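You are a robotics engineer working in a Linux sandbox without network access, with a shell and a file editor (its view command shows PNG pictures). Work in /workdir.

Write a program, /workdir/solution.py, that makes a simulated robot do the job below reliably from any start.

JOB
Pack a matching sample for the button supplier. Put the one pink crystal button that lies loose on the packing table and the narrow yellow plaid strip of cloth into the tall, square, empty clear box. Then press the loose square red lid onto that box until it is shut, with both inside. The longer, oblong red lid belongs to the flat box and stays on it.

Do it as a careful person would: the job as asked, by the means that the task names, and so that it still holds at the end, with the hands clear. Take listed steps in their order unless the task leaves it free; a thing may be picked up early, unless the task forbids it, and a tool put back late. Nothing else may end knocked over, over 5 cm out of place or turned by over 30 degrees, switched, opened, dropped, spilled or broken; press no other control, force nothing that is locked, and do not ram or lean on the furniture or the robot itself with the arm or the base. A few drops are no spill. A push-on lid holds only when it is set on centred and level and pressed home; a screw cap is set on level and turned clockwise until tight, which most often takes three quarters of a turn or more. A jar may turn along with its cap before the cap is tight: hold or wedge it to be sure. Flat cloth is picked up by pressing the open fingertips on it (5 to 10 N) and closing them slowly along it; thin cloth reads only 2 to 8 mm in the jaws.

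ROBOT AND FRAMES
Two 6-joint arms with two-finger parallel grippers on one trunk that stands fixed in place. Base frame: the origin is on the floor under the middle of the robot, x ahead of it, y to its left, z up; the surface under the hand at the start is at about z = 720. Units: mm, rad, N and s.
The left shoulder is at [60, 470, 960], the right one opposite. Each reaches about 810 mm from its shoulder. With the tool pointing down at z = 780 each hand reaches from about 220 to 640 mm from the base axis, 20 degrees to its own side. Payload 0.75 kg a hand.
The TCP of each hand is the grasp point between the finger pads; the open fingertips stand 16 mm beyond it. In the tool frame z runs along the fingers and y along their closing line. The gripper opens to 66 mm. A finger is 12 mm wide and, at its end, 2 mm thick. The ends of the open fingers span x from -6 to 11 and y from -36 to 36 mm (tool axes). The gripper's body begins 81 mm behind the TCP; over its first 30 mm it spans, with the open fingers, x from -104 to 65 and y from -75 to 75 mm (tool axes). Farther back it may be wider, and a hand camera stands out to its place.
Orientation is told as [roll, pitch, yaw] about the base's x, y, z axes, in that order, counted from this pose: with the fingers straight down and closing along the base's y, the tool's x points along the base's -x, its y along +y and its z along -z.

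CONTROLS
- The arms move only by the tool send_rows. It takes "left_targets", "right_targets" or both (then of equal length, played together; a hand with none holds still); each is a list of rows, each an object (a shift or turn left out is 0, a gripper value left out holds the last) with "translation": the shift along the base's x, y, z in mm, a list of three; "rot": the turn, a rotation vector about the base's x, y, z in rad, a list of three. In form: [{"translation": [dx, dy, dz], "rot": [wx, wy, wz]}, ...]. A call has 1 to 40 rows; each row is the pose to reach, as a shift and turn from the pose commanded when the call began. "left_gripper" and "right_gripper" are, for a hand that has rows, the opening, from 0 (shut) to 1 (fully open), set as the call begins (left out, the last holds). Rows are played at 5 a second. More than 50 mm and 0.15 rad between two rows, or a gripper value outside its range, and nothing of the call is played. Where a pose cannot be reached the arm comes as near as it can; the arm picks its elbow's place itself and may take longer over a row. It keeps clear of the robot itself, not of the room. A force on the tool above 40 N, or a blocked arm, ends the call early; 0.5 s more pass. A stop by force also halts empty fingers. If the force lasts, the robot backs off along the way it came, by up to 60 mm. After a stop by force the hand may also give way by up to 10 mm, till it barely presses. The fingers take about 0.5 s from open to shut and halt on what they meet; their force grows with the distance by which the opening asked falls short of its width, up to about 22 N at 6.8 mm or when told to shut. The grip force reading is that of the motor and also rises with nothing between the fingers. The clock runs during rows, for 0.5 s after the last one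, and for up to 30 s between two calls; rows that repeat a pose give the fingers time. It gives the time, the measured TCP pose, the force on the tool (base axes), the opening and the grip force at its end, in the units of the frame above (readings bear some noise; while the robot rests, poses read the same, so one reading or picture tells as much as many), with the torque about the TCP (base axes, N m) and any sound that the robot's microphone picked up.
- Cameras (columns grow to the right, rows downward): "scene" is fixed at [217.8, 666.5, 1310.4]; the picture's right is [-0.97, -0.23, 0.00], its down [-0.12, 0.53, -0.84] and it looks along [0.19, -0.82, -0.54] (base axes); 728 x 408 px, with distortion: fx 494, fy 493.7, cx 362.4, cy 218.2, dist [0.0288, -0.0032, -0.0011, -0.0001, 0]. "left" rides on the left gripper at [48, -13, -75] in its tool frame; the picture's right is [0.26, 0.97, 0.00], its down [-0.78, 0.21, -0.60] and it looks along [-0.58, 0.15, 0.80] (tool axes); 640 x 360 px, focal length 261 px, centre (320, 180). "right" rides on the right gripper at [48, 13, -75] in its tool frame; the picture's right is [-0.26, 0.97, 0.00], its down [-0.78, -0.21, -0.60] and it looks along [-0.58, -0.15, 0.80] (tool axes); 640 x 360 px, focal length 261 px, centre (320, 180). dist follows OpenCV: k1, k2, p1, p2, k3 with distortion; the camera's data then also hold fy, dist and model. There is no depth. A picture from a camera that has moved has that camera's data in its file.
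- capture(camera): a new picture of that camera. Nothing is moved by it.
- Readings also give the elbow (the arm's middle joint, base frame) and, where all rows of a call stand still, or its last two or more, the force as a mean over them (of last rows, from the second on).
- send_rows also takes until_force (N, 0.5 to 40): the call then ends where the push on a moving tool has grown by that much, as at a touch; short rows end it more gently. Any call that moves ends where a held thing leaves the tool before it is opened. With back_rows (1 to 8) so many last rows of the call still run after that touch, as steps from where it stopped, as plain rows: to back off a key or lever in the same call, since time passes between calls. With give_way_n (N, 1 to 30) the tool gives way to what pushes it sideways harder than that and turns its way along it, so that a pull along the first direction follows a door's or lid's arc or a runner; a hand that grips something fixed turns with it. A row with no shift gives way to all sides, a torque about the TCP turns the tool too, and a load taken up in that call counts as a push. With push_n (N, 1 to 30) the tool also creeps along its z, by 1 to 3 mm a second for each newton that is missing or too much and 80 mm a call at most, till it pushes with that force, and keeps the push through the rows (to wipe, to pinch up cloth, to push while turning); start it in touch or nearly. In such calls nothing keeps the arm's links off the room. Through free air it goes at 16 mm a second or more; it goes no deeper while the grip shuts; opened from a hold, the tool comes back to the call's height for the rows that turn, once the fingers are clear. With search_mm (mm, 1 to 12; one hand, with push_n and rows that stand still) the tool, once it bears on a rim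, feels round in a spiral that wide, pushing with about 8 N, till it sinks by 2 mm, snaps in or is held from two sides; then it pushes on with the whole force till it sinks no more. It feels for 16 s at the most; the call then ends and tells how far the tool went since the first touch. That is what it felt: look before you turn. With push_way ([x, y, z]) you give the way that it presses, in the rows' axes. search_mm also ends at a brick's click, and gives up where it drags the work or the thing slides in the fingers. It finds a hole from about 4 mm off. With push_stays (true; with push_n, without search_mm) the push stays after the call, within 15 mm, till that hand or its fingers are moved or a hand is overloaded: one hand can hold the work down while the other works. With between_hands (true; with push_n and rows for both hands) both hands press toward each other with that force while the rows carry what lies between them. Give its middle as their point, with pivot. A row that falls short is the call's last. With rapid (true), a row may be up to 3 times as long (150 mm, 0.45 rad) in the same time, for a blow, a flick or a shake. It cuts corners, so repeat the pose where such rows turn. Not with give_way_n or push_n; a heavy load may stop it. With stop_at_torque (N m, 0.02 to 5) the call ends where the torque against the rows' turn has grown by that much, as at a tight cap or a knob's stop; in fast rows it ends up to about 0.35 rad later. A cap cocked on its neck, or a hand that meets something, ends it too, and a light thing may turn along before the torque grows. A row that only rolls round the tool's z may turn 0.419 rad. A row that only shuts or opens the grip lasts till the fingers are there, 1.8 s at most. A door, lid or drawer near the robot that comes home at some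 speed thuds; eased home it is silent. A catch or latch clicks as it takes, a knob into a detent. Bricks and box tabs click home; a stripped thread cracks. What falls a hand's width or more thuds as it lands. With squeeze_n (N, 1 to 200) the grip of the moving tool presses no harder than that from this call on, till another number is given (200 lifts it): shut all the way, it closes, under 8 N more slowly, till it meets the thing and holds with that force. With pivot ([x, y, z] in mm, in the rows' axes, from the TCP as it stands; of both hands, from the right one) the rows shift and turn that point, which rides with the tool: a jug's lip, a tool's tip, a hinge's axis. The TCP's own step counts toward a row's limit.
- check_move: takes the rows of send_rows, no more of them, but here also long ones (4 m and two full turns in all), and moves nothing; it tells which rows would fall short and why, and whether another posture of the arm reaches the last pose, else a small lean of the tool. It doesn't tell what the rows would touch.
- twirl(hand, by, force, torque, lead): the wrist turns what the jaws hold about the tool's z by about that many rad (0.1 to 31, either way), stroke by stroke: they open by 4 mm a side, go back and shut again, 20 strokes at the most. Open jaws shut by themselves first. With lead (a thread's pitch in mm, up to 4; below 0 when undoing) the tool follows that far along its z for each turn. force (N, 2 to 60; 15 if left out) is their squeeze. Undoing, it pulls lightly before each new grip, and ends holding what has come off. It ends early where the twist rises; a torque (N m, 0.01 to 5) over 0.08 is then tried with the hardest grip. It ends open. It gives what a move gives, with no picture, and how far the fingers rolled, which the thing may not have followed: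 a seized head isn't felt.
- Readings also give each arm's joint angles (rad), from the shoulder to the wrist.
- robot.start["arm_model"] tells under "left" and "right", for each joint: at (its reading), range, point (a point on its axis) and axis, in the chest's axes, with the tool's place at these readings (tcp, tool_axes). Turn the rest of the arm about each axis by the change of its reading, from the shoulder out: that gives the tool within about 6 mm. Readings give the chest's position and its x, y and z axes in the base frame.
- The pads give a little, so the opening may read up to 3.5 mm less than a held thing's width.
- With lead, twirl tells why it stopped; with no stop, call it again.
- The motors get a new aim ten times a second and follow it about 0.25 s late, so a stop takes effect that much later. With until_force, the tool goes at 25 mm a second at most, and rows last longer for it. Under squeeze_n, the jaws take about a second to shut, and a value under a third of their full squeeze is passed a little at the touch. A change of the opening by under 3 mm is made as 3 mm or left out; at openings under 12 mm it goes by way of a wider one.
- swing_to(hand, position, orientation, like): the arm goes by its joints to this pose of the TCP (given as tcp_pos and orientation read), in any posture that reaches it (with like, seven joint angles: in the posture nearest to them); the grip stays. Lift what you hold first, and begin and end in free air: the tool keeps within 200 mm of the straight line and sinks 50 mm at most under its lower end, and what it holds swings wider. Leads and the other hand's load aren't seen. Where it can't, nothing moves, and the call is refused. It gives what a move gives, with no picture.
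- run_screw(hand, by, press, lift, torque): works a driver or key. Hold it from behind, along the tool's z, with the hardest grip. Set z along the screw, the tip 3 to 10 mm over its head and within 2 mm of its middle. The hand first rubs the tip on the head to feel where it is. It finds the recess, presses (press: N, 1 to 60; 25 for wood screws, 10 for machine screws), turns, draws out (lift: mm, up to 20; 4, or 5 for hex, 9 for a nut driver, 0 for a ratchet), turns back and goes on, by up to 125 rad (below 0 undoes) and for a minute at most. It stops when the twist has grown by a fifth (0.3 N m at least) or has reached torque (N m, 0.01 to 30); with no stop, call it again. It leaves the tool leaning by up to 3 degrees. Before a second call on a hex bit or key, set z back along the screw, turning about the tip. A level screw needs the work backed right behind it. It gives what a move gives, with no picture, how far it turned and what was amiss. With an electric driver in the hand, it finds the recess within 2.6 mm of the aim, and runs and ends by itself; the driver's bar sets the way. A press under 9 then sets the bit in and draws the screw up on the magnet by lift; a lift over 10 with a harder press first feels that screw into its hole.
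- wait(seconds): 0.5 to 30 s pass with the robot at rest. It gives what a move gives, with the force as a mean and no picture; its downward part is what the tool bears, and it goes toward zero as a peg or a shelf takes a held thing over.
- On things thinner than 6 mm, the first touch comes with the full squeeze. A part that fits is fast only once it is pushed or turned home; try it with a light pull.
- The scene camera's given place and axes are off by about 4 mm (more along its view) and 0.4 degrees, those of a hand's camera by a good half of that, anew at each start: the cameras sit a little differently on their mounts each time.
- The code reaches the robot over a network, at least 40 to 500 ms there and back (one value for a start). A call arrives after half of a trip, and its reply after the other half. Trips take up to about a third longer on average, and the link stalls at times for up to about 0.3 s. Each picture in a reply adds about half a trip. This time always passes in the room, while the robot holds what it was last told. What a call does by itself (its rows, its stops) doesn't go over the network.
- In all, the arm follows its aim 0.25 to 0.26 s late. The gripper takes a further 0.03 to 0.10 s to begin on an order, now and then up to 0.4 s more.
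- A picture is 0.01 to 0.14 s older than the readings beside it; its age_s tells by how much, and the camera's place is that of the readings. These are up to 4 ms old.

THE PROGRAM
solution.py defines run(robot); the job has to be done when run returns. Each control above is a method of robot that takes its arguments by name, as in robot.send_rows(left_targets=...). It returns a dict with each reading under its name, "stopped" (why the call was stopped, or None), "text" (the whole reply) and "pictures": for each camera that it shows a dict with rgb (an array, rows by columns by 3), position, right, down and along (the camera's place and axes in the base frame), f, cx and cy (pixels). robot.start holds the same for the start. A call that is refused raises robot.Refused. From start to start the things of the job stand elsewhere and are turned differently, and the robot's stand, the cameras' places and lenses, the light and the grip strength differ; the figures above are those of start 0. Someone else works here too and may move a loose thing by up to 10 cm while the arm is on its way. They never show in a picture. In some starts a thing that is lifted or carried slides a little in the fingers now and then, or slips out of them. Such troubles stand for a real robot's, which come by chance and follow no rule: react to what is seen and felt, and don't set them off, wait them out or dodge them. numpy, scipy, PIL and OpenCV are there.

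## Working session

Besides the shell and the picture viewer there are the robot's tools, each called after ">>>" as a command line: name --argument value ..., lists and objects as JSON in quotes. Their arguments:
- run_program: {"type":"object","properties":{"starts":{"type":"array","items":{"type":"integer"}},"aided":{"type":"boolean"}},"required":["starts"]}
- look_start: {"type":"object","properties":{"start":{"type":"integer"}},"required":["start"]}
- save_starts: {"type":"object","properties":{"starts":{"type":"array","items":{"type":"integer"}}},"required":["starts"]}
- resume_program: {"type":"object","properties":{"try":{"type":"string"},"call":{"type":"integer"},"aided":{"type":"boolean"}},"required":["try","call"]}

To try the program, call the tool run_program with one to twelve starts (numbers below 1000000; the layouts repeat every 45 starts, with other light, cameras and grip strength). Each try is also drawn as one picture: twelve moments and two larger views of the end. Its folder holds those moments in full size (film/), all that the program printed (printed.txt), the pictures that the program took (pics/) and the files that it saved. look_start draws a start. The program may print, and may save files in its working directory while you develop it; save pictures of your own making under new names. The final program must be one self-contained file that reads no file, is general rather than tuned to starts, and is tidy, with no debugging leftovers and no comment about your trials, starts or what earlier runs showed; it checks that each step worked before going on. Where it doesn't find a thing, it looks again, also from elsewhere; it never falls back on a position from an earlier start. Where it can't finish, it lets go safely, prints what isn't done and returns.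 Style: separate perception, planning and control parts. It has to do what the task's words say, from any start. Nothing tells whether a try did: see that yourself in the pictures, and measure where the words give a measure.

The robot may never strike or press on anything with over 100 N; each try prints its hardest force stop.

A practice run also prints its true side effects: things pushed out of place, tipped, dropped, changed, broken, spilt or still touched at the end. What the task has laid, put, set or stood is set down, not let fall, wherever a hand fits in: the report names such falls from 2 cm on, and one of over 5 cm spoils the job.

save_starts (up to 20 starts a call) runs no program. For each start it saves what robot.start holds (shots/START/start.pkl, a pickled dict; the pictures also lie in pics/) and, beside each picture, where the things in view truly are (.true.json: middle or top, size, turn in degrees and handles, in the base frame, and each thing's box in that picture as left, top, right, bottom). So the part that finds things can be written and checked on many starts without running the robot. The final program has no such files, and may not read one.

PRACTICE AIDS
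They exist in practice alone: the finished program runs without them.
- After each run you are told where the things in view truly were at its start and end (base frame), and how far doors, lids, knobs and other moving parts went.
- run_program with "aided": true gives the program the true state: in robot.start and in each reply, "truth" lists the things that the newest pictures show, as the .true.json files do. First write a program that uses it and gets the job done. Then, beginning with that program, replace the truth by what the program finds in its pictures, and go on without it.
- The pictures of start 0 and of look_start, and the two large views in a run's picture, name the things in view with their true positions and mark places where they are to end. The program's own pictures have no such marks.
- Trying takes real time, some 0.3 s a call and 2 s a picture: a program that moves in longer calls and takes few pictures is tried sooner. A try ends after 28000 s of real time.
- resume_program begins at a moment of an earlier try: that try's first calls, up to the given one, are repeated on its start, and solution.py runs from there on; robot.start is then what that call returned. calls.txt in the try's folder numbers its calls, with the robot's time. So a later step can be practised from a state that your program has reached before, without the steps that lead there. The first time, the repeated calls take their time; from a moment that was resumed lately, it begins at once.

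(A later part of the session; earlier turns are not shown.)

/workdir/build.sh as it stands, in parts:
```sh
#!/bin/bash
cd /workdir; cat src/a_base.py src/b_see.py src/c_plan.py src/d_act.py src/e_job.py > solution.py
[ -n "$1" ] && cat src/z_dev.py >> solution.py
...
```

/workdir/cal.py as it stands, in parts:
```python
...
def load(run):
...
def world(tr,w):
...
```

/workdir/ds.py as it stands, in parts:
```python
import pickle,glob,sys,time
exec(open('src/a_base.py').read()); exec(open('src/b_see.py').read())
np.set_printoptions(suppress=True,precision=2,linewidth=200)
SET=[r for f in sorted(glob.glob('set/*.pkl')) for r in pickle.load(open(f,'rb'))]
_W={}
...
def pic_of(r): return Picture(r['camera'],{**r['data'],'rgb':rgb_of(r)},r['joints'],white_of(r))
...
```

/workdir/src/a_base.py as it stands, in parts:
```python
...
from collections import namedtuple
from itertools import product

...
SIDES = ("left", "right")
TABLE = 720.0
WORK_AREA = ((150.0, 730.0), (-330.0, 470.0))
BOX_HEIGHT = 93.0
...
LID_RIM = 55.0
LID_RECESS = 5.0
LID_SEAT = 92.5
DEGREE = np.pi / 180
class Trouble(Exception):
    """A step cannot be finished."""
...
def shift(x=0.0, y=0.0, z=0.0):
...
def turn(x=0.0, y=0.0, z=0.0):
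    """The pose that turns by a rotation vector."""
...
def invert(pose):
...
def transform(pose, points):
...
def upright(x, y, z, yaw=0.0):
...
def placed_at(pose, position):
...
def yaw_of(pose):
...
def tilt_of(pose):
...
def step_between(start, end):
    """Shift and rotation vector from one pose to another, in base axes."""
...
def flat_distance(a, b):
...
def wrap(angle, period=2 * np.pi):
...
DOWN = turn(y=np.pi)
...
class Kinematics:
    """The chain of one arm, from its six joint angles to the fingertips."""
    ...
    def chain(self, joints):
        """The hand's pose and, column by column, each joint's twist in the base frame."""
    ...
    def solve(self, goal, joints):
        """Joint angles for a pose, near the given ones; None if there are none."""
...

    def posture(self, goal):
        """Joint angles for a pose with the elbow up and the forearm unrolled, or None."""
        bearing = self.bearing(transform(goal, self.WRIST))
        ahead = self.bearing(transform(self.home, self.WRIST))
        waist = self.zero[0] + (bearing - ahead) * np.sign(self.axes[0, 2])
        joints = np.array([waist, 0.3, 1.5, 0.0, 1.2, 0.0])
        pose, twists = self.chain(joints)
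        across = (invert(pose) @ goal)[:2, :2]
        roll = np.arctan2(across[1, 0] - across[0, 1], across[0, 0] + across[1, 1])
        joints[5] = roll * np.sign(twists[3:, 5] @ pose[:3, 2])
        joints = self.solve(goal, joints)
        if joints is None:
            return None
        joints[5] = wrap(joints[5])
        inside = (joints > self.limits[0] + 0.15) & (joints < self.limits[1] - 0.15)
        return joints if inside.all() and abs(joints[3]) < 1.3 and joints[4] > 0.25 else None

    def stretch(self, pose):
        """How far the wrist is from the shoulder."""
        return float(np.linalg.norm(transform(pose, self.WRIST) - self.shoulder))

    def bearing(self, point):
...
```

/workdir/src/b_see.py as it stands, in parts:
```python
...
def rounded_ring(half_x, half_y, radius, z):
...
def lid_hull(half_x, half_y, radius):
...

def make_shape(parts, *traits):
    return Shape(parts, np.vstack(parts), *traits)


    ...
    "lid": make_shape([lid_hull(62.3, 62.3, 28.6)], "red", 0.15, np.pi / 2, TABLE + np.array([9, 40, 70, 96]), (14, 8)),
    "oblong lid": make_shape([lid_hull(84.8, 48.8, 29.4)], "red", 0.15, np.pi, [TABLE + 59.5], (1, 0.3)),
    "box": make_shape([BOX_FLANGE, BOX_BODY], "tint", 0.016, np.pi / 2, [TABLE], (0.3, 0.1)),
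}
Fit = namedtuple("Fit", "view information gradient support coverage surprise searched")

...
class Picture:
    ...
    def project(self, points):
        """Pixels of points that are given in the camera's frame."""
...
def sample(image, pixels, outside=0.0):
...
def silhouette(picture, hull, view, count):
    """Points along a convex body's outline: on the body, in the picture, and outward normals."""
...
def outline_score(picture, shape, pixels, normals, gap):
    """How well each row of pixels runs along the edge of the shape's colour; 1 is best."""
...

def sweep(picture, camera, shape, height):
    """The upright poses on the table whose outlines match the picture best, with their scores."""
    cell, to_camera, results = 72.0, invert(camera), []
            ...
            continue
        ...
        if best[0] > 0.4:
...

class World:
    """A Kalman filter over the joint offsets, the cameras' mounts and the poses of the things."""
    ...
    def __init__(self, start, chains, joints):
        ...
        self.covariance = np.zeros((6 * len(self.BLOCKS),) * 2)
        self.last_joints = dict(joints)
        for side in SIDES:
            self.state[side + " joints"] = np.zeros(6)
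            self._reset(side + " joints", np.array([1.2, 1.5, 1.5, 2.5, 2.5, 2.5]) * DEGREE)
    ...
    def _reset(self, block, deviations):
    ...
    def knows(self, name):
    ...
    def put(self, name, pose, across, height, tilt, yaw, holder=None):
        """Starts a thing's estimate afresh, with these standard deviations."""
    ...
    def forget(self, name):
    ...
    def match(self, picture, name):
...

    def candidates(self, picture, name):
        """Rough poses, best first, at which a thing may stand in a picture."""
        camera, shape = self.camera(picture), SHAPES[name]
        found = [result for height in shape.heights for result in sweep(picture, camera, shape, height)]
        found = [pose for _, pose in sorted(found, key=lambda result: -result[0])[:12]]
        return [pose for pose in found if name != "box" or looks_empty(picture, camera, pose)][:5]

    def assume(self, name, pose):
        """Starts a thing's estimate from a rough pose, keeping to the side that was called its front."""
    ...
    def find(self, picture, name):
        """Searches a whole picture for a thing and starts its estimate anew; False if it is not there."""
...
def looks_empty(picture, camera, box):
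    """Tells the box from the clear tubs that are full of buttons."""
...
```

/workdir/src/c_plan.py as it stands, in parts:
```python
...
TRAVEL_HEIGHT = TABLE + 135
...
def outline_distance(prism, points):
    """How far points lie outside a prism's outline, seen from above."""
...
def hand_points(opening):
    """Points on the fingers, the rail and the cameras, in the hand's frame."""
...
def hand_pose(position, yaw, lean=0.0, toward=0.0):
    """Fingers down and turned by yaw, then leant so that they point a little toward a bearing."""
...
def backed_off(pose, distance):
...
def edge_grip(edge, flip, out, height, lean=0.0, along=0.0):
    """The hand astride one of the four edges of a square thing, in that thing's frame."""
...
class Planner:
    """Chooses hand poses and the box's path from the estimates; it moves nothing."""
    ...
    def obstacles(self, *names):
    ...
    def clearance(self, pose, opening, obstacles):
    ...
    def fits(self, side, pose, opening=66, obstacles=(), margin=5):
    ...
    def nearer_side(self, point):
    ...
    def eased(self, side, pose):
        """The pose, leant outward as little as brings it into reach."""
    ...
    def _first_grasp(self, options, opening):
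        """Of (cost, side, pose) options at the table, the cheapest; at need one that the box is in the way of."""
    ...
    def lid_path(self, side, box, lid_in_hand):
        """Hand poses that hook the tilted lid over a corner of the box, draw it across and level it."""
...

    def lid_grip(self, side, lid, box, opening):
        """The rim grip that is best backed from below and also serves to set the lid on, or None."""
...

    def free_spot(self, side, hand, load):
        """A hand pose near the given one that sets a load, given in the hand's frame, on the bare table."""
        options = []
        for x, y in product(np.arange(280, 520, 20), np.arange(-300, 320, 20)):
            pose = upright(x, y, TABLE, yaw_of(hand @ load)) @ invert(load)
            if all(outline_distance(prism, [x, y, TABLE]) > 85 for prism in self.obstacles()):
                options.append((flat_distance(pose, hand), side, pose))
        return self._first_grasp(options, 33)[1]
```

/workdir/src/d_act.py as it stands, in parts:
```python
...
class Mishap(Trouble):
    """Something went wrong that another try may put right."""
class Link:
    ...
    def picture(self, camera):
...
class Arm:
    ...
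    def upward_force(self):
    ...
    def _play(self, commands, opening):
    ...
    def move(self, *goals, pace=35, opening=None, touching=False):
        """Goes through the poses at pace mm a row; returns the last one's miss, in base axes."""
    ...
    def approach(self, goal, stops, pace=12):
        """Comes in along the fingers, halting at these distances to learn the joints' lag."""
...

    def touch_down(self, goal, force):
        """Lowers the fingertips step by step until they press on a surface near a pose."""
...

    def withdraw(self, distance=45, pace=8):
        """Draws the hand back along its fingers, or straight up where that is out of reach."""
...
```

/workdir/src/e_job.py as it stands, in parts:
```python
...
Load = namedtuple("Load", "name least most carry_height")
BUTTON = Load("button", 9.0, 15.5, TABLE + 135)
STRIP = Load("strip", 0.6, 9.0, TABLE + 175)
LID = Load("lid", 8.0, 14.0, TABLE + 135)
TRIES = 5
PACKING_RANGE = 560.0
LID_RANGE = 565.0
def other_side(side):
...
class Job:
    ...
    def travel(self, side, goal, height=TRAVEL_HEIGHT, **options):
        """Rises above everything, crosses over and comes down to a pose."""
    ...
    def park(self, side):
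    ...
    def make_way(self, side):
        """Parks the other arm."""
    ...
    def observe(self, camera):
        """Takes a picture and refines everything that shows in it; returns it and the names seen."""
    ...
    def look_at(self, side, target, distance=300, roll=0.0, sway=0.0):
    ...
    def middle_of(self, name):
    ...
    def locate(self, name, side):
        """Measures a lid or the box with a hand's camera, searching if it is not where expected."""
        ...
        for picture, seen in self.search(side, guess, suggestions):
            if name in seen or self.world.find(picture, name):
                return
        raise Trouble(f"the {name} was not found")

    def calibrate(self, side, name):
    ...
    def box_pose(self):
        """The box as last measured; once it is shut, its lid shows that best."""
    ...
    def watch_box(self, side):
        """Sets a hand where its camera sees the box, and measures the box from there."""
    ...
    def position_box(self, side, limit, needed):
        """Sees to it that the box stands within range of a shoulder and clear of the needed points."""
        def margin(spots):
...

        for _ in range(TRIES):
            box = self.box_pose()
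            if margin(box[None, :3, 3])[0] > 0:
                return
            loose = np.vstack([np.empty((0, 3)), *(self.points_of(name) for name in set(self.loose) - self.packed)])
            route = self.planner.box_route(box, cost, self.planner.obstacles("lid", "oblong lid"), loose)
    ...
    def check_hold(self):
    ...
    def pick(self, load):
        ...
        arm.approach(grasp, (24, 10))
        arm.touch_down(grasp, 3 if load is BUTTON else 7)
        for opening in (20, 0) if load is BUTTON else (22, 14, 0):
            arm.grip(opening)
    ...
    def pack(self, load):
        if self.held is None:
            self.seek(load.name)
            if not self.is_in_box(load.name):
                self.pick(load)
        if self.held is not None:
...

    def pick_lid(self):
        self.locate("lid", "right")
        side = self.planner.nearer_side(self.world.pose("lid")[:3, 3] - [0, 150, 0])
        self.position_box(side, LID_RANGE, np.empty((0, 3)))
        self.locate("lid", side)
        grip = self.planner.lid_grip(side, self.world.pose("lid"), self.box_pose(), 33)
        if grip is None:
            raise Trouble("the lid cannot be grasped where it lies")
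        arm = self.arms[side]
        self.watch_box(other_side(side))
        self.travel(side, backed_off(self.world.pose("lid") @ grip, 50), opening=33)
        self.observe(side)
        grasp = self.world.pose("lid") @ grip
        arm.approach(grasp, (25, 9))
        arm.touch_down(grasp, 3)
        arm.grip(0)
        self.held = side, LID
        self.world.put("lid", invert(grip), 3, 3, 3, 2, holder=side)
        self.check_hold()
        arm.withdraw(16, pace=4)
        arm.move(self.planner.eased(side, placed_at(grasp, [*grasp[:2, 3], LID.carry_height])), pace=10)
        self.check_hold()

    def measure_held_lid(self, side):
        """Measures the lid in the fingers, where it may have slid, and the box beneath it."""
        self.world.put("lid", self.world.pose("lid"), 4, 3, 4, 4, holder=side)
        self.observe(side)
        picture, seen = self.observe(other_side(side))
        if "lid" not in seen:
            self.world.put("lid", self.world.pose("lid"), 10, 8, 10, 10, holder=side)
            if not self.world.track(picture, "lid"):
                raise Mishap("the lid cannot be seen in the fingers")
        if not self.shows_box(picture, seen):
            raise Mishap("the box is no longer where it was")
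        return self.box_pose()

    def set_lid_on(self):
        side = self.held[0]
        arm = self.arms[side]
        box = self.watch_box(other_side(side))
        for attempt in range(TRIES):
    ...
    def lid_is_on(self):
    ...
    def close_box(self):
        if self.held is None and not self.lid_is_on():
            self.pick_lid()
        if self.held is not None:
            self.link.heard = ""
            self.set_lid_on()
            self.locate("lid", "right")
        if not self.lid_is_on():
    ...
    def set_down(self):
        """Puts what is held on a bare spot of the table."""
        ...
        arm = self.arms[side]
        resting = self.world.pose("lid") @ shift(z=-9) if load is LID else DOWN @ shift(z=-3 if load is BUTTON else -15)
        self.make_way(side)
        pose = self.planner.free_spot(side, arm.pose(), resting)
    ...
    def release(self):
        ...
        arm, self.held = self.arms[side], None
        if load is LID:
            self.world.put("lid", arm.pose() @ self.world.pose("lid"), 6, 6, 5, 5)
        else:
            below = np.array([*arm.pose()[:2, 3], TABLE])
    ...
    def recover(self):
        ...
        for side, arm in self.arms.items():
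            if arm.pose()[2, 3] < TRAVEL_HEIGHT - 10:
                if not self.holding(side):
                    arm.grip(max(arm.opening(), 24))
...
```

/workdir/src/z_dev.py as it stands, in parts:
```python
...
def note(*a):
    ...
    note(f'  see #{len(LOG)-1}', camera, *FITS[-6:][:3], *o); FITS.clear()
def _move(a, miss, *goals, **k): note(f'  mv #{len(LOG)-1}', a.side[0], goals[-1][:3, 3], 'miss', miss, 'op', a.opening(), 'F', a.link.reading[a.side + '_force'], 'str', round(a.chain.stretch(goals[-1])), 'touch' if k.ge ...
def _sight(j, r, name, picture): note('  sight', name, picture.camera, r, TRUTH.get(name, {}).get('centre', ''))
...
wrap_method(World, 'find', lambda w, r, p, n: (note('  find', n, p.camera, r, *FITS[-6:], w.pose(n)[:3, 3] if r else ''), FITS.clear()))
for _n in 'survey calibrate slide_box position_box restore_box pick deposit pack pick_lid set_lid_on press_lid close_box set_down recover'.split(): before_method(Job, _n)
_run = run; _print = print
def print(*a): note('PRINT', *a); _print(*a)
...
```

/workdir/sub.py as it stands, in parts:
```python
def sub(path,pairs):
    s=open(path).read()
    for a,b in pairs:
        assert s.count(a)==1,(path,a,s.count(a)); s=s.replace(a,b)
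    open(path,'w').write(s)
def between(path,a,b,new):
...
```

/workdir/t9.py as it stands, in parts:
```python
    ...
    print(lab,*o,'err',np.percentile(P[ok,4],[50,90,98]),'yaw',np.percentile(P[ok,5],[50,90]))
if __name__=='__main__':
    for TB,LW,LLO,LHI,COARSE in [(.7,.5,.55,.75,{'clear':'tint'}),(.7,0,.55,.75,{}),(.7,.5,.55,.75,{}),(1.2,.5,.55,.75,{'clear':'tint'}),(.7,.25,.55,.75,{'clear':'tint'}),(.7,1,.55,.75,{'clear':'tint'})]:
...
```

```bash
cd /workdir; cp -r src src_ctx3; cat > ed1.py <<'EOF'
from sub import *
B='src/b_see.py'
between(B,'def make_shape(','Fit = namedtuple',
'''def make_shape(parts, feature, contrast, symmetry, heights, freedom):
    rests = [upright(0, 0, TABLE + height, yaw) for height in heights for yaw in np.arange(0, symmetry - 1e-6, 7.5 * DEGREE)]
    return Shape(parts, np.vstack(parts), feature, contrast, symmetry, rests, freedom)


def leaning_rests(hull):
    """The ways in which a square lid may lean on something or lie askew on the box."""
    rests = []
    for tilt, toward, yaw in product((20, 38, 55, 72), np.arange(0, 360, 30), np.arange(0, 90, 15)):
        attitude = turn(z=toward * DEGREE) @ turn(y=tilt * DEGREE) @ turn(z=yaw * DEGREE)
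        heights = [-transform(attitude, hull)[:, 2].min()] + [BOX_HEIGHT] * (tilt < 45)
        rests += [shift(z=TABLE + height) @ attitude for height in heights]
    return rests


Shape = namedtuple("Shape", "parts hull feature contrast symmetry rests freedom")
BOX_FLANGE = np.vstack([rounded_ring(59, 59, 26.5, 91.8), rounded_ring(59, 59, 26.5, 89.8)])
BOX_BODY = np.vstack([rounded_ring(55, 55, 23, 89.8), rounded_ring(49.1, 49.1, 21.5, 1.5)])
SHAPES = {
    "lid": make_shape([lid_hull(62.3, 62.3, 28.6)], "red", 0.15, np.pi / 2, (9, 40, 70, 96), (14, 8)),
    "oblong lid": make_shape([lid_hull(84.8, 48.8, 29.4)], "red", 0.15, np.pi, [59.5], (1, 0.3)),
    "box": make_shape([BOX_FLANGE, BOX_BODY], "tint", 0.016, np.pi / 2, [0], (0.3, 0.1)),
}
LEANING = leaning_rests(SHAPES["lid"].hull)
''')
between(B,'def sweep(','class World:',
'''def sweep(picture, camera, shape, rests):
    """Moves a shape over the table in each resting pose; yields the best matches with their scores."""
    cell, to_camera = 72.0, invert(camera)
    grid = np.array([(x, y, 0.0) for x, y in product(np.arange(-34, 35, 4), repeat=2)]) @ camera[:3, :3]
    for x, y in product(*(np.arange(low + cell / 2, high + cell / 2, cell) for low, high in WORK_AREA)):
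        for height in {round(rest[2, 3] / 15) for rest in rests}:
            middle = transform(to_camera, [x, y, 15 * height + shape.hull[:, 2].mean()])
            if middle[2] < 100 or np.any(np.abs(picture.project(middle) - picture.centre) > picture.centre + 30):
                continue
            offsets = grid
            if shape.feature == "red":
                offsets = grid[sample(picture.is_red | picture.is_dark, picture.project(middle + grid[None]))[0] > 0.5]
            for rest in rests:
                if len(offsets) and round(rest[2, 3] / 15) == height:
                    view = to_camera @ shift(x, y) @ rest
                    points, _, normals = silhouette(picture, shape.hull, view, 48)
                    pixels = picture.project(transform(view, points) + offsets[:, None])
                    scores = outline_score(picture, shape, pixels, normals, max(2.0, 3.0 * picture.focal[0] / middle[2]))
                    if scores.max() > 0.4:
                        yield scores.max(), camera @ shift(*offsets[np.argmax(scores)]) @ view


def distinct(matches):
    """The poses of scored matches, best first, without those that are much like a better one."""
    poses = []
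    for _, pose in sorted(matches, key=lambda match: -match[0]):
        if not any(np.linalg.norm(pose[:3, 3] - other[:3, 3]) < 25 and pose[:3, 2] @ other[:3, 2] > 0.96 for other in poses):
            poses.append(pose)
            yield pose


''')
between(B,'    def candidates(','    def assume(',
'''    def candidates(self, picture, name):
        """Rough poses, best first, at which a thing may stand in a picture."""
        camera, shape = self.camera(picture), SHAPES[name]
        rests = shape.rests + LEANING * (name == "lid" and self.lid_has_fallen)
        found = islice(distinct(sweep(picture, camera, shape, rests)), 12)
        return [pose for pose in found if name != "box" or looks_empty(picture, camera, pose)]

''')
sub(B,[('''        self.last_joints = dict(joints)
        for side in SIDES:
            self.state''','''        self.last_joints, self.lid_has_fallen = dict(joints), False
        for side in SIDES:
            self.state''')])
sub('src/a_base.py',[('from itertools import product','from itertools import islice, product')])
EOF
python3 ed1.py; cat > t20.py <<'EOF'
# offline test of the 6-DOF lid search on recorded pictures
import pickle,glob,sys,time,copy
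exec(open('ds.py').read().replace("set/*.pkl",sys.argv[1]))
def world_of(r):
    w=World.__new__(World); L=pickle.load(open(f"runs/{r['run']}/log.pkl",'rb'))[0][2]
    w.chains={s:Kinematics(L,s) for s in SIDES}; w.state=dict(r['state']); w.holder={}; w.covariance=np.zeros((6*len(w.BLOCKS),)*2); w.last_joints=r['joints']; w.lid_has_fallen=True
    for s in SIDES: w._reset(s+' joints',np.ones(6)*0.1*DEGREE)
    w._reset('jitter',np.repeat([1.0,0.15*DEGREE],3)); w._reset('oblong lid',[1,1,1,.003,.003,.01]); w.forget('lid'); return w
if __name__=='__main__':
  lo,hi=int(sys.argv[2]),int(sys.argv[3]); ims=[]
  for r in SET:
    if not lo<=r['call']<=hi: continue
    w=world_of(r); p=pic_of(r); t=time.process_time(); ok=w.find(p,'lid'); t=time.process_time()-t; T=r['truth']['lid']
    s=f"{r['run']} {r['call']} {r['camera'][0]} {t:.1f}s T{T['centre']} t{T['tilt']}"
    if ok:
        q=w.pose('lid'); f=w.match(p,'lid'); s+=f" err {np.round(q[:3,3]-T['centre'])} t{tilt_of(q)/DEGREE:.0f} dir {np.arctan2(q[1,2],q[0,2])/DEGREE:.0f} sup {f.support:.2f} cov {f.coverage:.2f}"
    print(s)
EOF
python3 t20.py 'set2/025_start7.pkl' 153 200;  python3 t20.py 'set/023_start16.pkl' 143 200
```

```text
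025_start7 156 r 17.3s T[345.0, -118.0, 764.0] t36 err [ 1.  4. -1.] t37 dir 139 sup 1.00 cov 1.00
025_start7 158 r 11.6s T[345.0, -118.0, 764.0] t36 err [ 1.  4. -4.] t37 dir 139 sup 1.00 cov 1.00
025_start7 161 l 9.3s T[345.0, -118.0, 764.0] t36 err [ 2.  3. -0.] t32 dir 142 sup 0.89 cov 0.88
025_start7 163 s 8.6s T[345.0, -118.0, 764.0] t36 err [-0.  3. -4.] t35 dir 138 sup 0.95 cov 0.95
025_start7 165 r 19.0s T[345.0, -118.0, 764.0] t36 err [ 3.  5. -1.] t36 dir 135 sup 0.87 cov 0.87
025_start7 167 r 20.1s T[345.0, -118.0, 764.0] t36 err [ 2.  5. -3.] t36 dir 137 sup 0.89 cov 0.89
025_start7 169 r 18.4s T[345.0, -118.0, 764.0] t36 err [ 2.  4. -1.] t37 dir 138 sup 0.98 cov 0.98
025_start7 171 l 11.8s T[345.0, -118.0, 764.0] t36 err [  33. -114.  -22.] t17 dir 162 sup 0.87 cov 0.45
025_start7 173 r 10.6s T[345.0, -118.0, 764.0] t36
025_start7 181 r 19.4s T[348.0, -123.0, 764.0] t36 err [ 1.  7. -3.] t36 dir 137 sup 0.98 cov 0.98
025_start7 183 r 13.2s T[348.0, -123.0, 764.0] t36 err [ 0.  7. -4.] t36 dir 138 sup 1.00 cov 1.00
025_start7 186 l 10.6s T[348.0, -123.0, 764.0] t36 err [ 1.  5. -2.] t34 dir 137 sup 0.82 cov 0.81
025_start7 188 s 8.7s T[348.0, -123.0, 764.0] t36 err [ 0.  4. -3.] t37 dir 138 sup 1.00 cov 1.00
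025_start7 190 r 20.4s T[348.0, -123.0, 764.0] t36 err [ 3.  8. -3.] t36 dir 134 sup 0.80 cov 0.80
025_start7 192 r 21.2s T[348.0, -123.0, 764.0] t36 err [ 1.  9. -3.] t36 dir 135 sup 0.88 cov 0.88
025_start7 194 r 19.4s T[348.0, -123.0, 764.0] t36 err [-1.  8. -0.] t36 dir 137 sup 0.98 cov 0.98
025_start7 196 l 11.9s T[348.0, -123.0, 764.0] t36 err [ 39. -84.  -2.] t38 dir -90 sup 0.92 cov 0.55
025_start7 198 r 13.4s T[348.0, -123.0, 764.0] t36
023_start16 145 r 15.7s T[399.0, -132.0, 866.0] t7
023_start16 147 r 11.2s T[399.0, -132.0, 866.0] t7 err [  98.  109. -117.] t38 dir 82 sup 0.90 cov 0.79
023_start16 149 s 12.5s T[399.0, -132.0, 866.0] t7 err [  97.  110. -111.] t34 dir 75 sup 0.79 cov 0.75
023_start16 151 r 19.6s T[399.0, -132.0, 866.0] t7 err [ 101.  111. -117.] t37 dir 82 sup 0.87 cov 0.75
023_start16 154 l 11.9s T[490.0, -31.0, 764.0] t143 err [0. 5. 4.] t36 dir 78 sup 0.85 cov 0.85
023_start16 157 r 16.3s T[490.0, -31.0, 764.0] t143 err [ 6.  4. -5.] t37 dir 83 sup 0.90 cov 0.69
023_start16 160 l 13.1s T[490.0, -31.0, 764.0] t143 err [-6.  9. 15.] t35 dir 69 sup 0.91 cov 0.49
023_start16 162 l 12.9s T[490.0, -31.0, 764.0] t143
023_start16 164 l 14.1s T[490.0, -31.0, 764.0] t143
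023_start16 174 l 11.4s T[491.0, -31.0, 764.0] t143 err [ -8. -18.  42.] t20 dir 12 sup 0.81 cov 0.70
023_start16 176 l 12.1s T[491.0, -31.0, 764.0] t143 err [  3. -28.  23.] t15 dir 14 sup 0.80 cov 0.69
023_start16 178 l 10.3s T[491.0, -31.0, 764.0] t143
023_start16 188 l 12.0s T[491.0, -31.0, 764.0] t143 err [ -7. -18.  41.] t20 dir 14 sup 0.81 cov 0.71
023_start16 190 l 11.5s T[491.0, -31.0, 764.0] t143 err [  5. -28.  20.] t16 dir 16 sup 0.81 cov 0.70
023_start16 192 l 11.2s T[491.0, -31.0, 764.0] t143
```

```bash
cd /workdir; cat > ed2.py <<'EOF'
from sub import *
A,B,C,D,E=('src/'+n for n in 'a_base.py b_see.py c_plan.py d_act.py e_job.py'.split())
sub(B,[('sample(picture.is_red | picture.is_dark, picture.project(middle + grid[None]))','sample(picture.is_red, picture.project(middle + grid[None]))')])
between(A,'    def posture(','    def stretch(',
'''    def posture(self, goal):
        """Joint angles for a pose with the elbow up and the forearm unrolled unless the hand is level; or None."""
        bearing = self.bearing(transform(goal, self.WRIST))
        ahead = self.bearing(transform(self.home, self.WRIST))
        waist = self.zero[0] + (bearing - ahead) * np.sign(self.axes[0, 2])
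        level = goal[2, 2] > -0.4
        joints = np.array([waist, 0.3, 1.5, 0.0, 1.2, 0.0])
        pose, twists = self.chain(joints)
        joints[3] = 1.8 * level * np.sign(np.cross(pose[:3, 2], goal[:3, 2]) @ twists[3:, 3])
        pose, twists = self.chain(joints)
        across = (invert(pose) @ goal)[:2, :2]
        roll = np.arctan2(across[1, 0] - across[0, 1], across[0, 0] + across[1, 1])
        joints[5] = roll * np.sign(twists[3:, 5] @ pose[:3, 2])
        joints = self.solve(goal, joints)
        if joints is None:
            return None
        joints[5] = wrap(joints[5])
        inside = (joints > self.limits[0] + 0.15) & (joints < self.limits[1] - 0.15)
        return joints if inside.all() and abs(joints[3]) < 1.3 + 1.2 * level and joints[4] > 0.25 else None

''')
between(C,'    def lid_grip(','    def free_spot(',
'''    def lid_grip(self, lid, box, opening):
        """The hand and rim grip that suit the lid as it lies and, if may be, also serve to set it on."""
        around = self.obstacles("oblong lid", "box")
        under = [prism for prism in around if outline_distance(prism, lid[:3, 3]) < 0 and prism.top > lid[2, 3] - 30]
        for lean in np.array([0, 18, 30, 42]) * DEGREE:
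            options = []
            for side, edge, flip, sign in product(SIDES, range(4), range(2), {lean, -lean}):
                grip = edge_grip(edge, flip, LID_RIM, LID_RECESS + 5 * np.sin(lean), sign)
                grasp = lid @ grip
                if (grasp[2, 2] < -0.62 and transform(grasp, hand_points(opening))[:, 2].min() > TABLE + 3
                        and all(self.fits(side, backed_off(grasp, back), opening, around, -1) for back in (0, 45))):
                    pressed = transform(lid, grip[:3, 3] * 0.8)
                    cost = min([max(outline_distance(prism, pressed), -10) for prism in under], default=0)
                    cost += 3 * max(8 - self.clearance(grasp, opening, around), 0) * (not under)
                    path = self.lid_path(side, box, invert(grip))
                    roll = 100 if path is None else self.chains[side].posture(path[0])[5] - self.chains[side].posture(grasp)[5]
                    options.append((cost + abs(roll) + 0.05 * self.chains[side].stretch(grasp), side, grip))
            if options:
                return min(options, key=lambda option: option[0])[1:]
        return None, None

    def offering(self, side):
        """The level hand, midway between the arms, that holds the lid out to the other one."""
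        inward = -np.sign(self.chains[side].shoulder[1]) * np.pi / 2
        return hand_pose([390, 0, TABLE + 190], inward, np.pi / 2, inward)

    def taking_grip(self, lid_in_giver):
        """The rim grip that faces the giving hand across the lid, in the lid's frame."""
        giver = invert(lid_in_giver)
        facing = giver @ turn(x=np.pi)
        grips = [edge_grip(edge, flip, LID_RIM, LID_RECESS) for edge, flip in product(range(4), range(2))]
        return min(grips, key=lambda grip: np.linalg.norm(step_between(facing, grip) * np.repeat([1, 100], 3)))

''')
between(C,'    def free_spot(',None,
'''    def free_spot(self, side, hand, load):
        """A hand pose near the given one that sets a load, given in the hand's frame, on the bare table."""
        options = []
        for x, y, quarter in product(np.arange(280, 520, 20), np.arange(-160, 280, 20), range(-1, 3)):
            pose = upright(x, y, TABLE, yaw_of(hand @ load) + quarter * np.pi / 2) @ invert(load)
            if all(outline_distance(prism, [x, y, TABLE]) > 95 for prism in self.obstacles()):
                options.append((flat_distance(pose, hand) + 40 * abs(quarter), side, pose))
        return self._first_grasp(options, 33)[1]


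''')
between(D,'    def touch_down(','    def withdraw(',
'''    def touch_down(self, goal, force, deepest=24, normal=(0, 0, 1)):
        """Lowers the fingertips step by step until they press on a surface near a pose; False if they never do."""
        free, push = np.clip(self.upward_force(), 3, 8), 0.0
        for height in np.arange(6, -deepest, -2):
            command, lighter = self.command, min(push, force)
            lag = self.move(shift(*np.multiply(height, normal)) @ goal, pace=4, touching=True) @ normal
            push = self.upward_force() - free
            if push > force and lag > 1.2 or push > force + 8:
                if push > force + 3:
                    self._play([command + (self.command - command) * (force + 1 - lighter) / (push - lighter)], None)
                return True
        return False

''')
sub(E,[('''LID = Load("lid", 8.0, 14.0, TABLE + 135)
''','''LID = Load("lid", 8.0, 14.0, TABLE + 135)
UPTURNED_LID = Load("lid", 1.2, 8.0, TABLE + 135)
'''),
('''            if name in seen or self.world.find(picture, name):
                return
        raise Trouble(f"the {name} was not found")
''','''            if name in seen or self.world.find(picture, name) and (name != "lid" or self.confirm_lid(picture.camera)):
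                return
            self.world.lid_may_lean |= name == "lid"
        raise Trouble(f"the {name} was not found")

    def confirm_lid(self, side):
        """Checks a newly found lid from two more sides, and forgets it unless it shows there."""
        views = [self.look_at(side, self.middle_of("lid"), 280, roll, sway) for roll, sway in ((-0.7, 0.35), (0.7, -0.35))]
        if not any("lid" in seen for _, seen in views):
            self.world.forget("lid")
        return self.world.knows("lid")
'''),
('''        arm.touch_down(grasp, 3 if load is BUTTON else 7)
''','''        if not arm.touch_down(grasp, 3 if load is BUTTON else 7):
            raise Mishap("the fingers did not meet the table")
'''),
('''        resting = self.world.pose("lid") @ shift(z=-9) if load is LID else DOWN @ shift(z=-3 if load is BUTTON else -15)
''','''        resting = self.world.pose("lid") @ shift(z=-9) if load.name == "lid" else DOWN @ shift(z=-3 if load is BUTTON else -15)
'''),
('''        if load is LID:
            self.world.put("lid", arm.pose() @ self.world.pose("lid"), 6, 6, 5, 5)
''','''        if load.name == "lid":
            lid = arm.pose() @ self.world.pose("lid")
            self.world.put("lid", upright(*lid[:2, 3], min(lid[2, 3], TABLE + LID_SEAT), yaw_of(lid)), 6, 6, 5, 5)
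            self.world.lid_may_lean = True
'''),
('''            if arm.pose()[2, 3] < TRAVEL_HEIGHT - 10:
''','''            if arm.pose()[2, 3] < TRAVEL_HEIGHT - 10 or arm.pose()[2, 2] > -0.4:
'''),
('''            self.pick_lid()
        if self.held is not None:
''','''            self.pick_lid()
        if self.held is not None and self.held[1] is UPTURNED_LID:
            self.turn_lid_over()
        if self.held is not None:
'''),
('''        if self.held is None and not self.lid_is_on():
''','''        if self.held is None:
            self.locate("lid", "right")
        if self.held is None and not self.lid_is_on():
''')])
between(E,'    def pick_lid(','    def measure_held_lid(',
'''    def pick_lid(self):
        """Pinches the lid's edge; how thick that is tells which side of the lid is up."""
        side = self.planner.nearer_side(self.middle_of("lid") - [0, 150, 0])
        if self.position_box(side, LID_RANGE, np.empty((0, 3))):
            self.locate("lid", side)
        side, grip = self.planner.lid_grip(self.world.pose("lid"), self.box_pose(), 33)
        if side is None:
            raise Trouble("the lid cannot be grasped where it lies")
        arm = self.arms[side]
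        self.watch_box(other_side(side))
        self.travel(side, backed_off(self.world.pose("lid") @ grip, 50), opening=33)
        self.observe(side)
        lid = self.world.pose("lid")
        self.world.put("lid", lid, 3, 2, 2, 2)
        arm.approach(lid @ grip, (25, 9))
        arm.touch_down(lid @ grip, 3, 7, lid[:3, 2])
        self.held = side, LID if arm.grip(0) > LID.least else UPTURNED_LID
        self.world.put("lid", invert(arm.pose()) @ lid, 3, 3, 3, 2, holder=side)
        self.check_hold()
        arm.move(shift(*lid[:3, 2] * 20) @ arm.pose(), pace=4)
        lowest = transform(arm.pose() @ self.world.pose("lid"), SHAPES["lid"].hull)[:, 2].min()
        arm.move(self.planner.eased(side, shift(z=max(TABLE + BOX_HEIGHT + 20 - lowest, 0)) @ arm.pose()), pace=10)
        self.check_hold()

    def turn_lid_over(self):
        """Holds the upturned lid out to the other hand, which takes it by its rim."""
        giver = self.held[0]
        taker = other_side(giver)
        if tilt_of(self.world.pose("lid") @ DOWN) > 12 * DEGREE:
            self.set_down()
            raise Mishap("the upturned lid needs a square grip")
        self.make_way(giver)
        offering = self.planner.offering(giver)
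        self.travel(giver, offering, offering[2, 3], pace=16)
        self.check_hold()
        upturned = self.world.pose("lid")
        lid = upturned @ turn(x=np.pi)
        grip = self.planner.taking_grip(lid)
        self.world.put("lid", lid, 6, 5, 5, 5, holder=giver)
        try:
            for distance, opening in ((220, 66), (130, 66), (50, 30)):
                grasp = self.arms[giver].pose() @ self.world.pose("lid") @ grip
                self.travel(taker, backed_off(grasp, distance), pace=25, opening=opening)
                if "lid" not in self.observe(taker)[1] and distance == 130:
                    raise Mishap("the lid cannot be seen in the fingers")
            lid = self.arms[giver].pose() @ self.world.pose("lid")
        finally:
            self.world.put("lid", self.world.pose("lid") @ turn(x=np.pi), 3, 3, 3, 3, holder=giver)
        self.arms[taker].approach(lid @ grip, (25, 9, 4))
        self.arms[taker].move(backed_off(lid @ grip, -3), pace=4, touching=True)
        if not LID.least < self.arms[taker].grip(0) < LID.most:
            raise Mishap("the other hand missed the lid's rim")
        self.held = taker, LID
        self.world.put("lid", invert(grip), 3, 3, 3, 3, holder=taker)
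        self.arms[giver].grip(26)
        self.arms[giver].withdraw(90, pace=12)
        self.park(giver)
        self.travel(taker, hand_pose([330, 0.4 * self.chains[taker].shoulder[1], TABLE + 170], yaw_of(offering) + np.pi), pace=16)
        self.check_hold()

''')
sub(E,[('''        for _ in range(TRIES):
            box = self.box_pose()
            if margin(box[None, :3, 3])[0] > 0:
                return
''','''        for slides in range(TRIES):
            box = self.box_pose()
            if margin(box[None, :3, 3])[0] > 0:
                return slides
''')])
s=open(B).read().replace('lid_has_fallen','lid_may_lean'); open(B,'w').write(s)
s=open('t20.py').read().replace('lid_has_fallen','lid_may_lean'); open('t20.py','w').write(s)
EOF
python3 ed2.py; ./build.sh; cat > t21.py <<'EOF'
import pickle
exec(open('solution.py').read())
np.set_printoptions(suppress=True,precision=2,linewidth=200)
L=pickle.load(open('runs/025_start7/log.pkl','rb'))[0][2]
ch={s:Kinematics(L,s) for s in SIDES}; P=Planner(ch,None)
print(ch['left'].limits)
for s in SIDES:
    o=P.offering(s); print(s,o[:3].ravel(),ch[s].posture(o),ch[s].stretch(o))
    for d in (0,50,130,220):
        g=backed_off(o@turn(x=np.pi),d); t=SIDES[1-SIDES.index(s)]; print('  ',t,d,ch[t].posture(g),ch[t].stretch(g))
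    print(yaw_of(o))
EOF
python3 t21.py
```

```text
1751 solution.py
[[-3.05 -1.82  0.03 -3.05 -1.83 -3.05]
 [ 3.05  1.22  3.11  3.05  2.2   3.05]]
left [ -0.   1.   0. 390.  -0.   0.  -1.   0.  -1.   0.   0. 910.] [ 0.66  0.68  1.81  2.12  1.19 -2.6 ] 418.68208703024305
   right 0 [ 0.66  0.68  1.81  2.12  1.19 -2.6 ] 418.92468296819186
   right 50 [ 0.55  0.63  1.94  2.05  1.28 -2.64] 390.6121989902518
   right 130 [ 0.36  0.57  2.08  1.89  1.4  -2.68] 355.39539952002764
   right 220 [ 0.1   0.54  2.17  1.66  1.53 -2.71] 334.7385397590186
-1.5707963267948968
right [ -0.  -1.   0. 390.   0.   0.   1.   0.  -1.   0.   0. 910.] [ 0.66  0.68  1.81  2.12  1.19 -2.6 ] 418.92468296819175
   left 0 [ 0.66  0.68  1.81  2.12  1.19 -2.6 ] 418.68208703024305
   left 50 [ 0.55  0.63  1.94  2.05  1.28 -2.64] 390.40324025294666
   left 130 [ 0.36  0.57  2.08  1.89  1.4  -2.68] 355.255809241735
   left 220 [ 0.1   0.54  2.17  1.66  1.53 -2.71] 334.69790856830883
1.5707963267948968
```

```bash
cd /workdir; cat > ed3.py <<'EOF'
from sub import *
A,B,C,D,E=('src/'+n for n in 'a_base.py b_see.py c_plan.py d_act.py e_job.py'.split())
sub(C,[('return hand_pose([390, 0, TABLE + 190], inward, np.pi / 2, inward)','return hand_pose([390, 0, TABLE + 225], 0.0, np.pi / 2, inward)')])
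sub(E,[('hand_pose([330, 0.4 * self.chains[taker].shoulder[1], TABLE + 170], yaw_of(offering) + np.pi), pace=16)','hand_pose([330, 0.4 * self.chains[taker].shoulder[1], offering[2, 3]], 0.0), pace=16)')])
sub('src/z_dev.py',[('pick_lid set_lid_on','pick_lid turn_lid_over confirm_lid set_lid_on'),
("def _move(a, miss, *goals, **k): note(","def _move(a, miss, *goals, **k): k.get('touching') and k.get('pace') == 4 and abs(miss[2]) < 1.2 or note(")])
EOF
python3 ed3.py; cat > src/y_drop.py <<'EOF'

# ---- practice only: skip the packing and let the lid fall once, to rehearse the recovery
def _nopack(job, load): job.packed.add(load.name)
Job.pack = _nopack
_pick_lid = Job.pick_lid
def _dropping(job):
    _pick_lid(job)
    if getattr(job, 'dropped', False): return
    job.dropped = True
    side = job.held[0]; arm = job.arms[side]; rng = np.random.default_rng(int(abs(job.link.robot.start['left_tcp_pos'][2] * 10 + job.link.robot.start['right_tcp_pos'][0] * 100)) + SEED)
    inhand = job.world.pose('lid'); box = job.box_pose(); here = arm.pose()
    for _ in range(500):
        if MODE == 'upside':
            job.park(other_side(side)); spot = np.array([rng.uniform(300, 450), rng.uniform(-60, 200), TABLE + 150]); tilt = rng.uniform(105, 110) * DEGREE
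            if flat_distance(box, shift(*spot)) < 170: continue
        else:
            share = rng.uniform(0.15, 0.85); spot = here[:3, 3] * (1 - share) + share * box[:3, 3] + rng.normal(0, 35, 3); spot[2] = TABLE + 135; tilt = rng.uniform(10, 65) * DEGREE
        lid = turn(z=rng.uniform(0, 6.28)) @ inhand @ DOWN @ invert(inhand) @ inhand if False else turn(z=rng.uniform(0, 6.28))
        hand = lid @ invert(inhand); out = np.r_[hand[:2, 3], 0] / np.linalg.norm(hand[:2, 3])
        hand = placed_at(turn(*np.cross(out, [0, 0, tilt])) @ hand, spot)
        hand[2, 3] += max(0, TABLE + (15 if MODE == 'upside' else 100) - transform(hand @ inhand, SHAPES['lid'].hull)[:, 2].min())
        if MODE == 'upside': hand[2, 3] += 45
        if job.planner.fits(side, hand, 30, job.planner.obstacles('box', 'oblong lid'), 20): break
    else: note('no drop pose'); return
    note('DROP', hand[:3, 3], tilt / DEGREE)
    job.travel(side, placed_at(here, [*here[:2, 3] - [60, 0], TABLE + 200]), pace=20); job.travel(side, shift(z=30) @ hand, pace=20); arm.move(hand)
    arm.grip(30); arm.move(shift(z=40) @ backed_off(hand, 30))
    raise Mishap('dropped on purpose')
Job.pick_lid = _dropping
EOF
cat > build.sh <<'EOF'
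#!/bin/bash
cd /workdir; cat src/a_base.py src/b_see.py src/c_plan.py src/d_act.py src/e_job.py > solution.py
[ -n "$1" ] && cat src/z_dev.py >> solution.py
[ -n "$2" ] && { echo "MODE='$2'; SEED=${3:-0}"; cat src/y_$1.py; } >> solution.py
python3 -c "import ast;ast.parse(open('solution.py').read())"; wc -l solution.py
EOF
./build.sh; python3 t21.py; ./build.sh drop upside
```

```text
1751 solution.py
[[-3.05 -1.82  0.03 -3.05 -1.83 -3.05]
 [ 3.05  1.22  3.11  3.05  2.2   3.05]]
left [ -1.   0.   0. 390.  -0.   0.  -1.   0.  -0.  -1.  -0. 945.] [ 0.65  0.62  1.8   2.09  1.16 -0.96] 420.9509353832106
   right 0 [ 0.65  0.62  1.8   2.09  1.16 -0.96] 421.19222452462253
   right 50 [ 0.55  0.56  1.93  2.02  1.25 -0.99] 393.043114683364
   right 130 [ 0.35  0.49  2.07  1.87  1.38 -1.02] 358.065482837986
   right 220 [ 0.1   0.45  2.16  1.66  1.52 -1.04] 337.5720515682542
-3.141592653589793
right [ -1.  -0.   0. 390.   0.   0.   1.   0.  -0.   1.  -0. 945.] [ 0.65  0.62  1.8   2.09  1.16 -0.96] 421.1922245246224
   left 0 [ 0.65  0.62  1.8   2.09  1.16 -0.96] 420.9509353832107
   left 50 [ 0.55  0.56  1.93  2.02  1.25 -0.99] 392.83544901141505
   left 130 [ 0.35  0.49  2.07  1.87  1.38 -1.02] 357.926933884557
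   left 220 [ 0.1   0.45  2.16  1.66  1.52 -1.04] 337.53176146845806
3.141592653589793
1839 solution.py
```

>>> run_program --starts '[13]' --aided true

```text
start 13: the program ran to its end; ended at 191 s after 114 calls; force stops 0; side effects: none; picture: runs/026_start13/film.png
truly, at the start (base frame, mm): crystal button middle [287.0, 88.0, 723.0], turned -108.0 degrees; tall lidded box middle [440.0, 90.0, 766.0], turned 15.0 degrees; plaid strip middle [426.0, 247.0, 721.0], its own corners [[383.0, 273.0, 721.0], [416.0, 204.0, 724.0], [451.0, 218.0, 721.0], [445.0, 254.0, 721.0]], 100% lying open; lid middle [397.0, -130.0, 791.0], turned -90.0 degrees; lid middle [440.0, -120.0, 779.0], turned 0.0 degrees; flat button box middle [440.0, -120.0, 750.0], turned 0.0 degrees; square tub middle [590.0, -280.0, 754.0], turned -90.0 degrees
truly, at the end (base frame, mm): crystal button middle [287.0, 88.0, 723.0], turned -108.0 degrees; plaid strip middle [426.0, 247.0, 721.0], its own corners [[383.0, 273.0, 721.0], [416.0, 204.0, 724.0], [451.0, 218.0, 721.0], [445.0, 254.0, 721.0]], 100% lying open; lilac crystal button middle [475.0, 434.0, 728.0], turned 84.0 degrees; lilac crystal button middle [474.0, 449.0, 728.0], turned 55.0 degrees; lilac crystal button middle [484.0, 424.0, 729.0], turned 42.0 degrees; lilac crystal button middle [489.0, 437.0, 729.0], turned -66.0 degrees; crystal button middle [473.0, 484.0, 727.0], turned -24.0 degrees; lilac crystal button middle [488.0, 450.0, 730.0], turned 84.0 degrees; lilac crystal button middle [498.0, 426.0, 732.0], turned -13.0 degrees; narrow zip bag of seven lilac buttons middle [504.0, 438.0, 735.0], its own corners [[457.0, 461.0, 730.0], [460.0, 409.0, 729.0], [553.0, 414.0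, 738.0], [549.0, 467.0, 739.0]], 100% lying open; crystal button middle [474.0, 499.0, 727.0], turned -37.0 degrees; lilac crystal button middle [501.0, 445.0, 732.0], turned -43.0 degrees; lilac crystal button middle [501.0, 480.0, 733.0], turned -53.0 degrees; crystal button middle [491.0, 484.0, 727.0], turned 5.0 degrees; lilac crystal button middle [507.0, 432.0, 727.0], turned -59.0 degrees; narrow zip bag of eight lilac buttons middle [500.0, 492.0, 734.0], its own corners [[547.0, 468.0, 728.0], [544.0, 521.0, 729.0], [452.0, 516.0, 738.0], [455.0, 463.0, 737.0]], 100% lying open
Done: the box is packed and shut.
```

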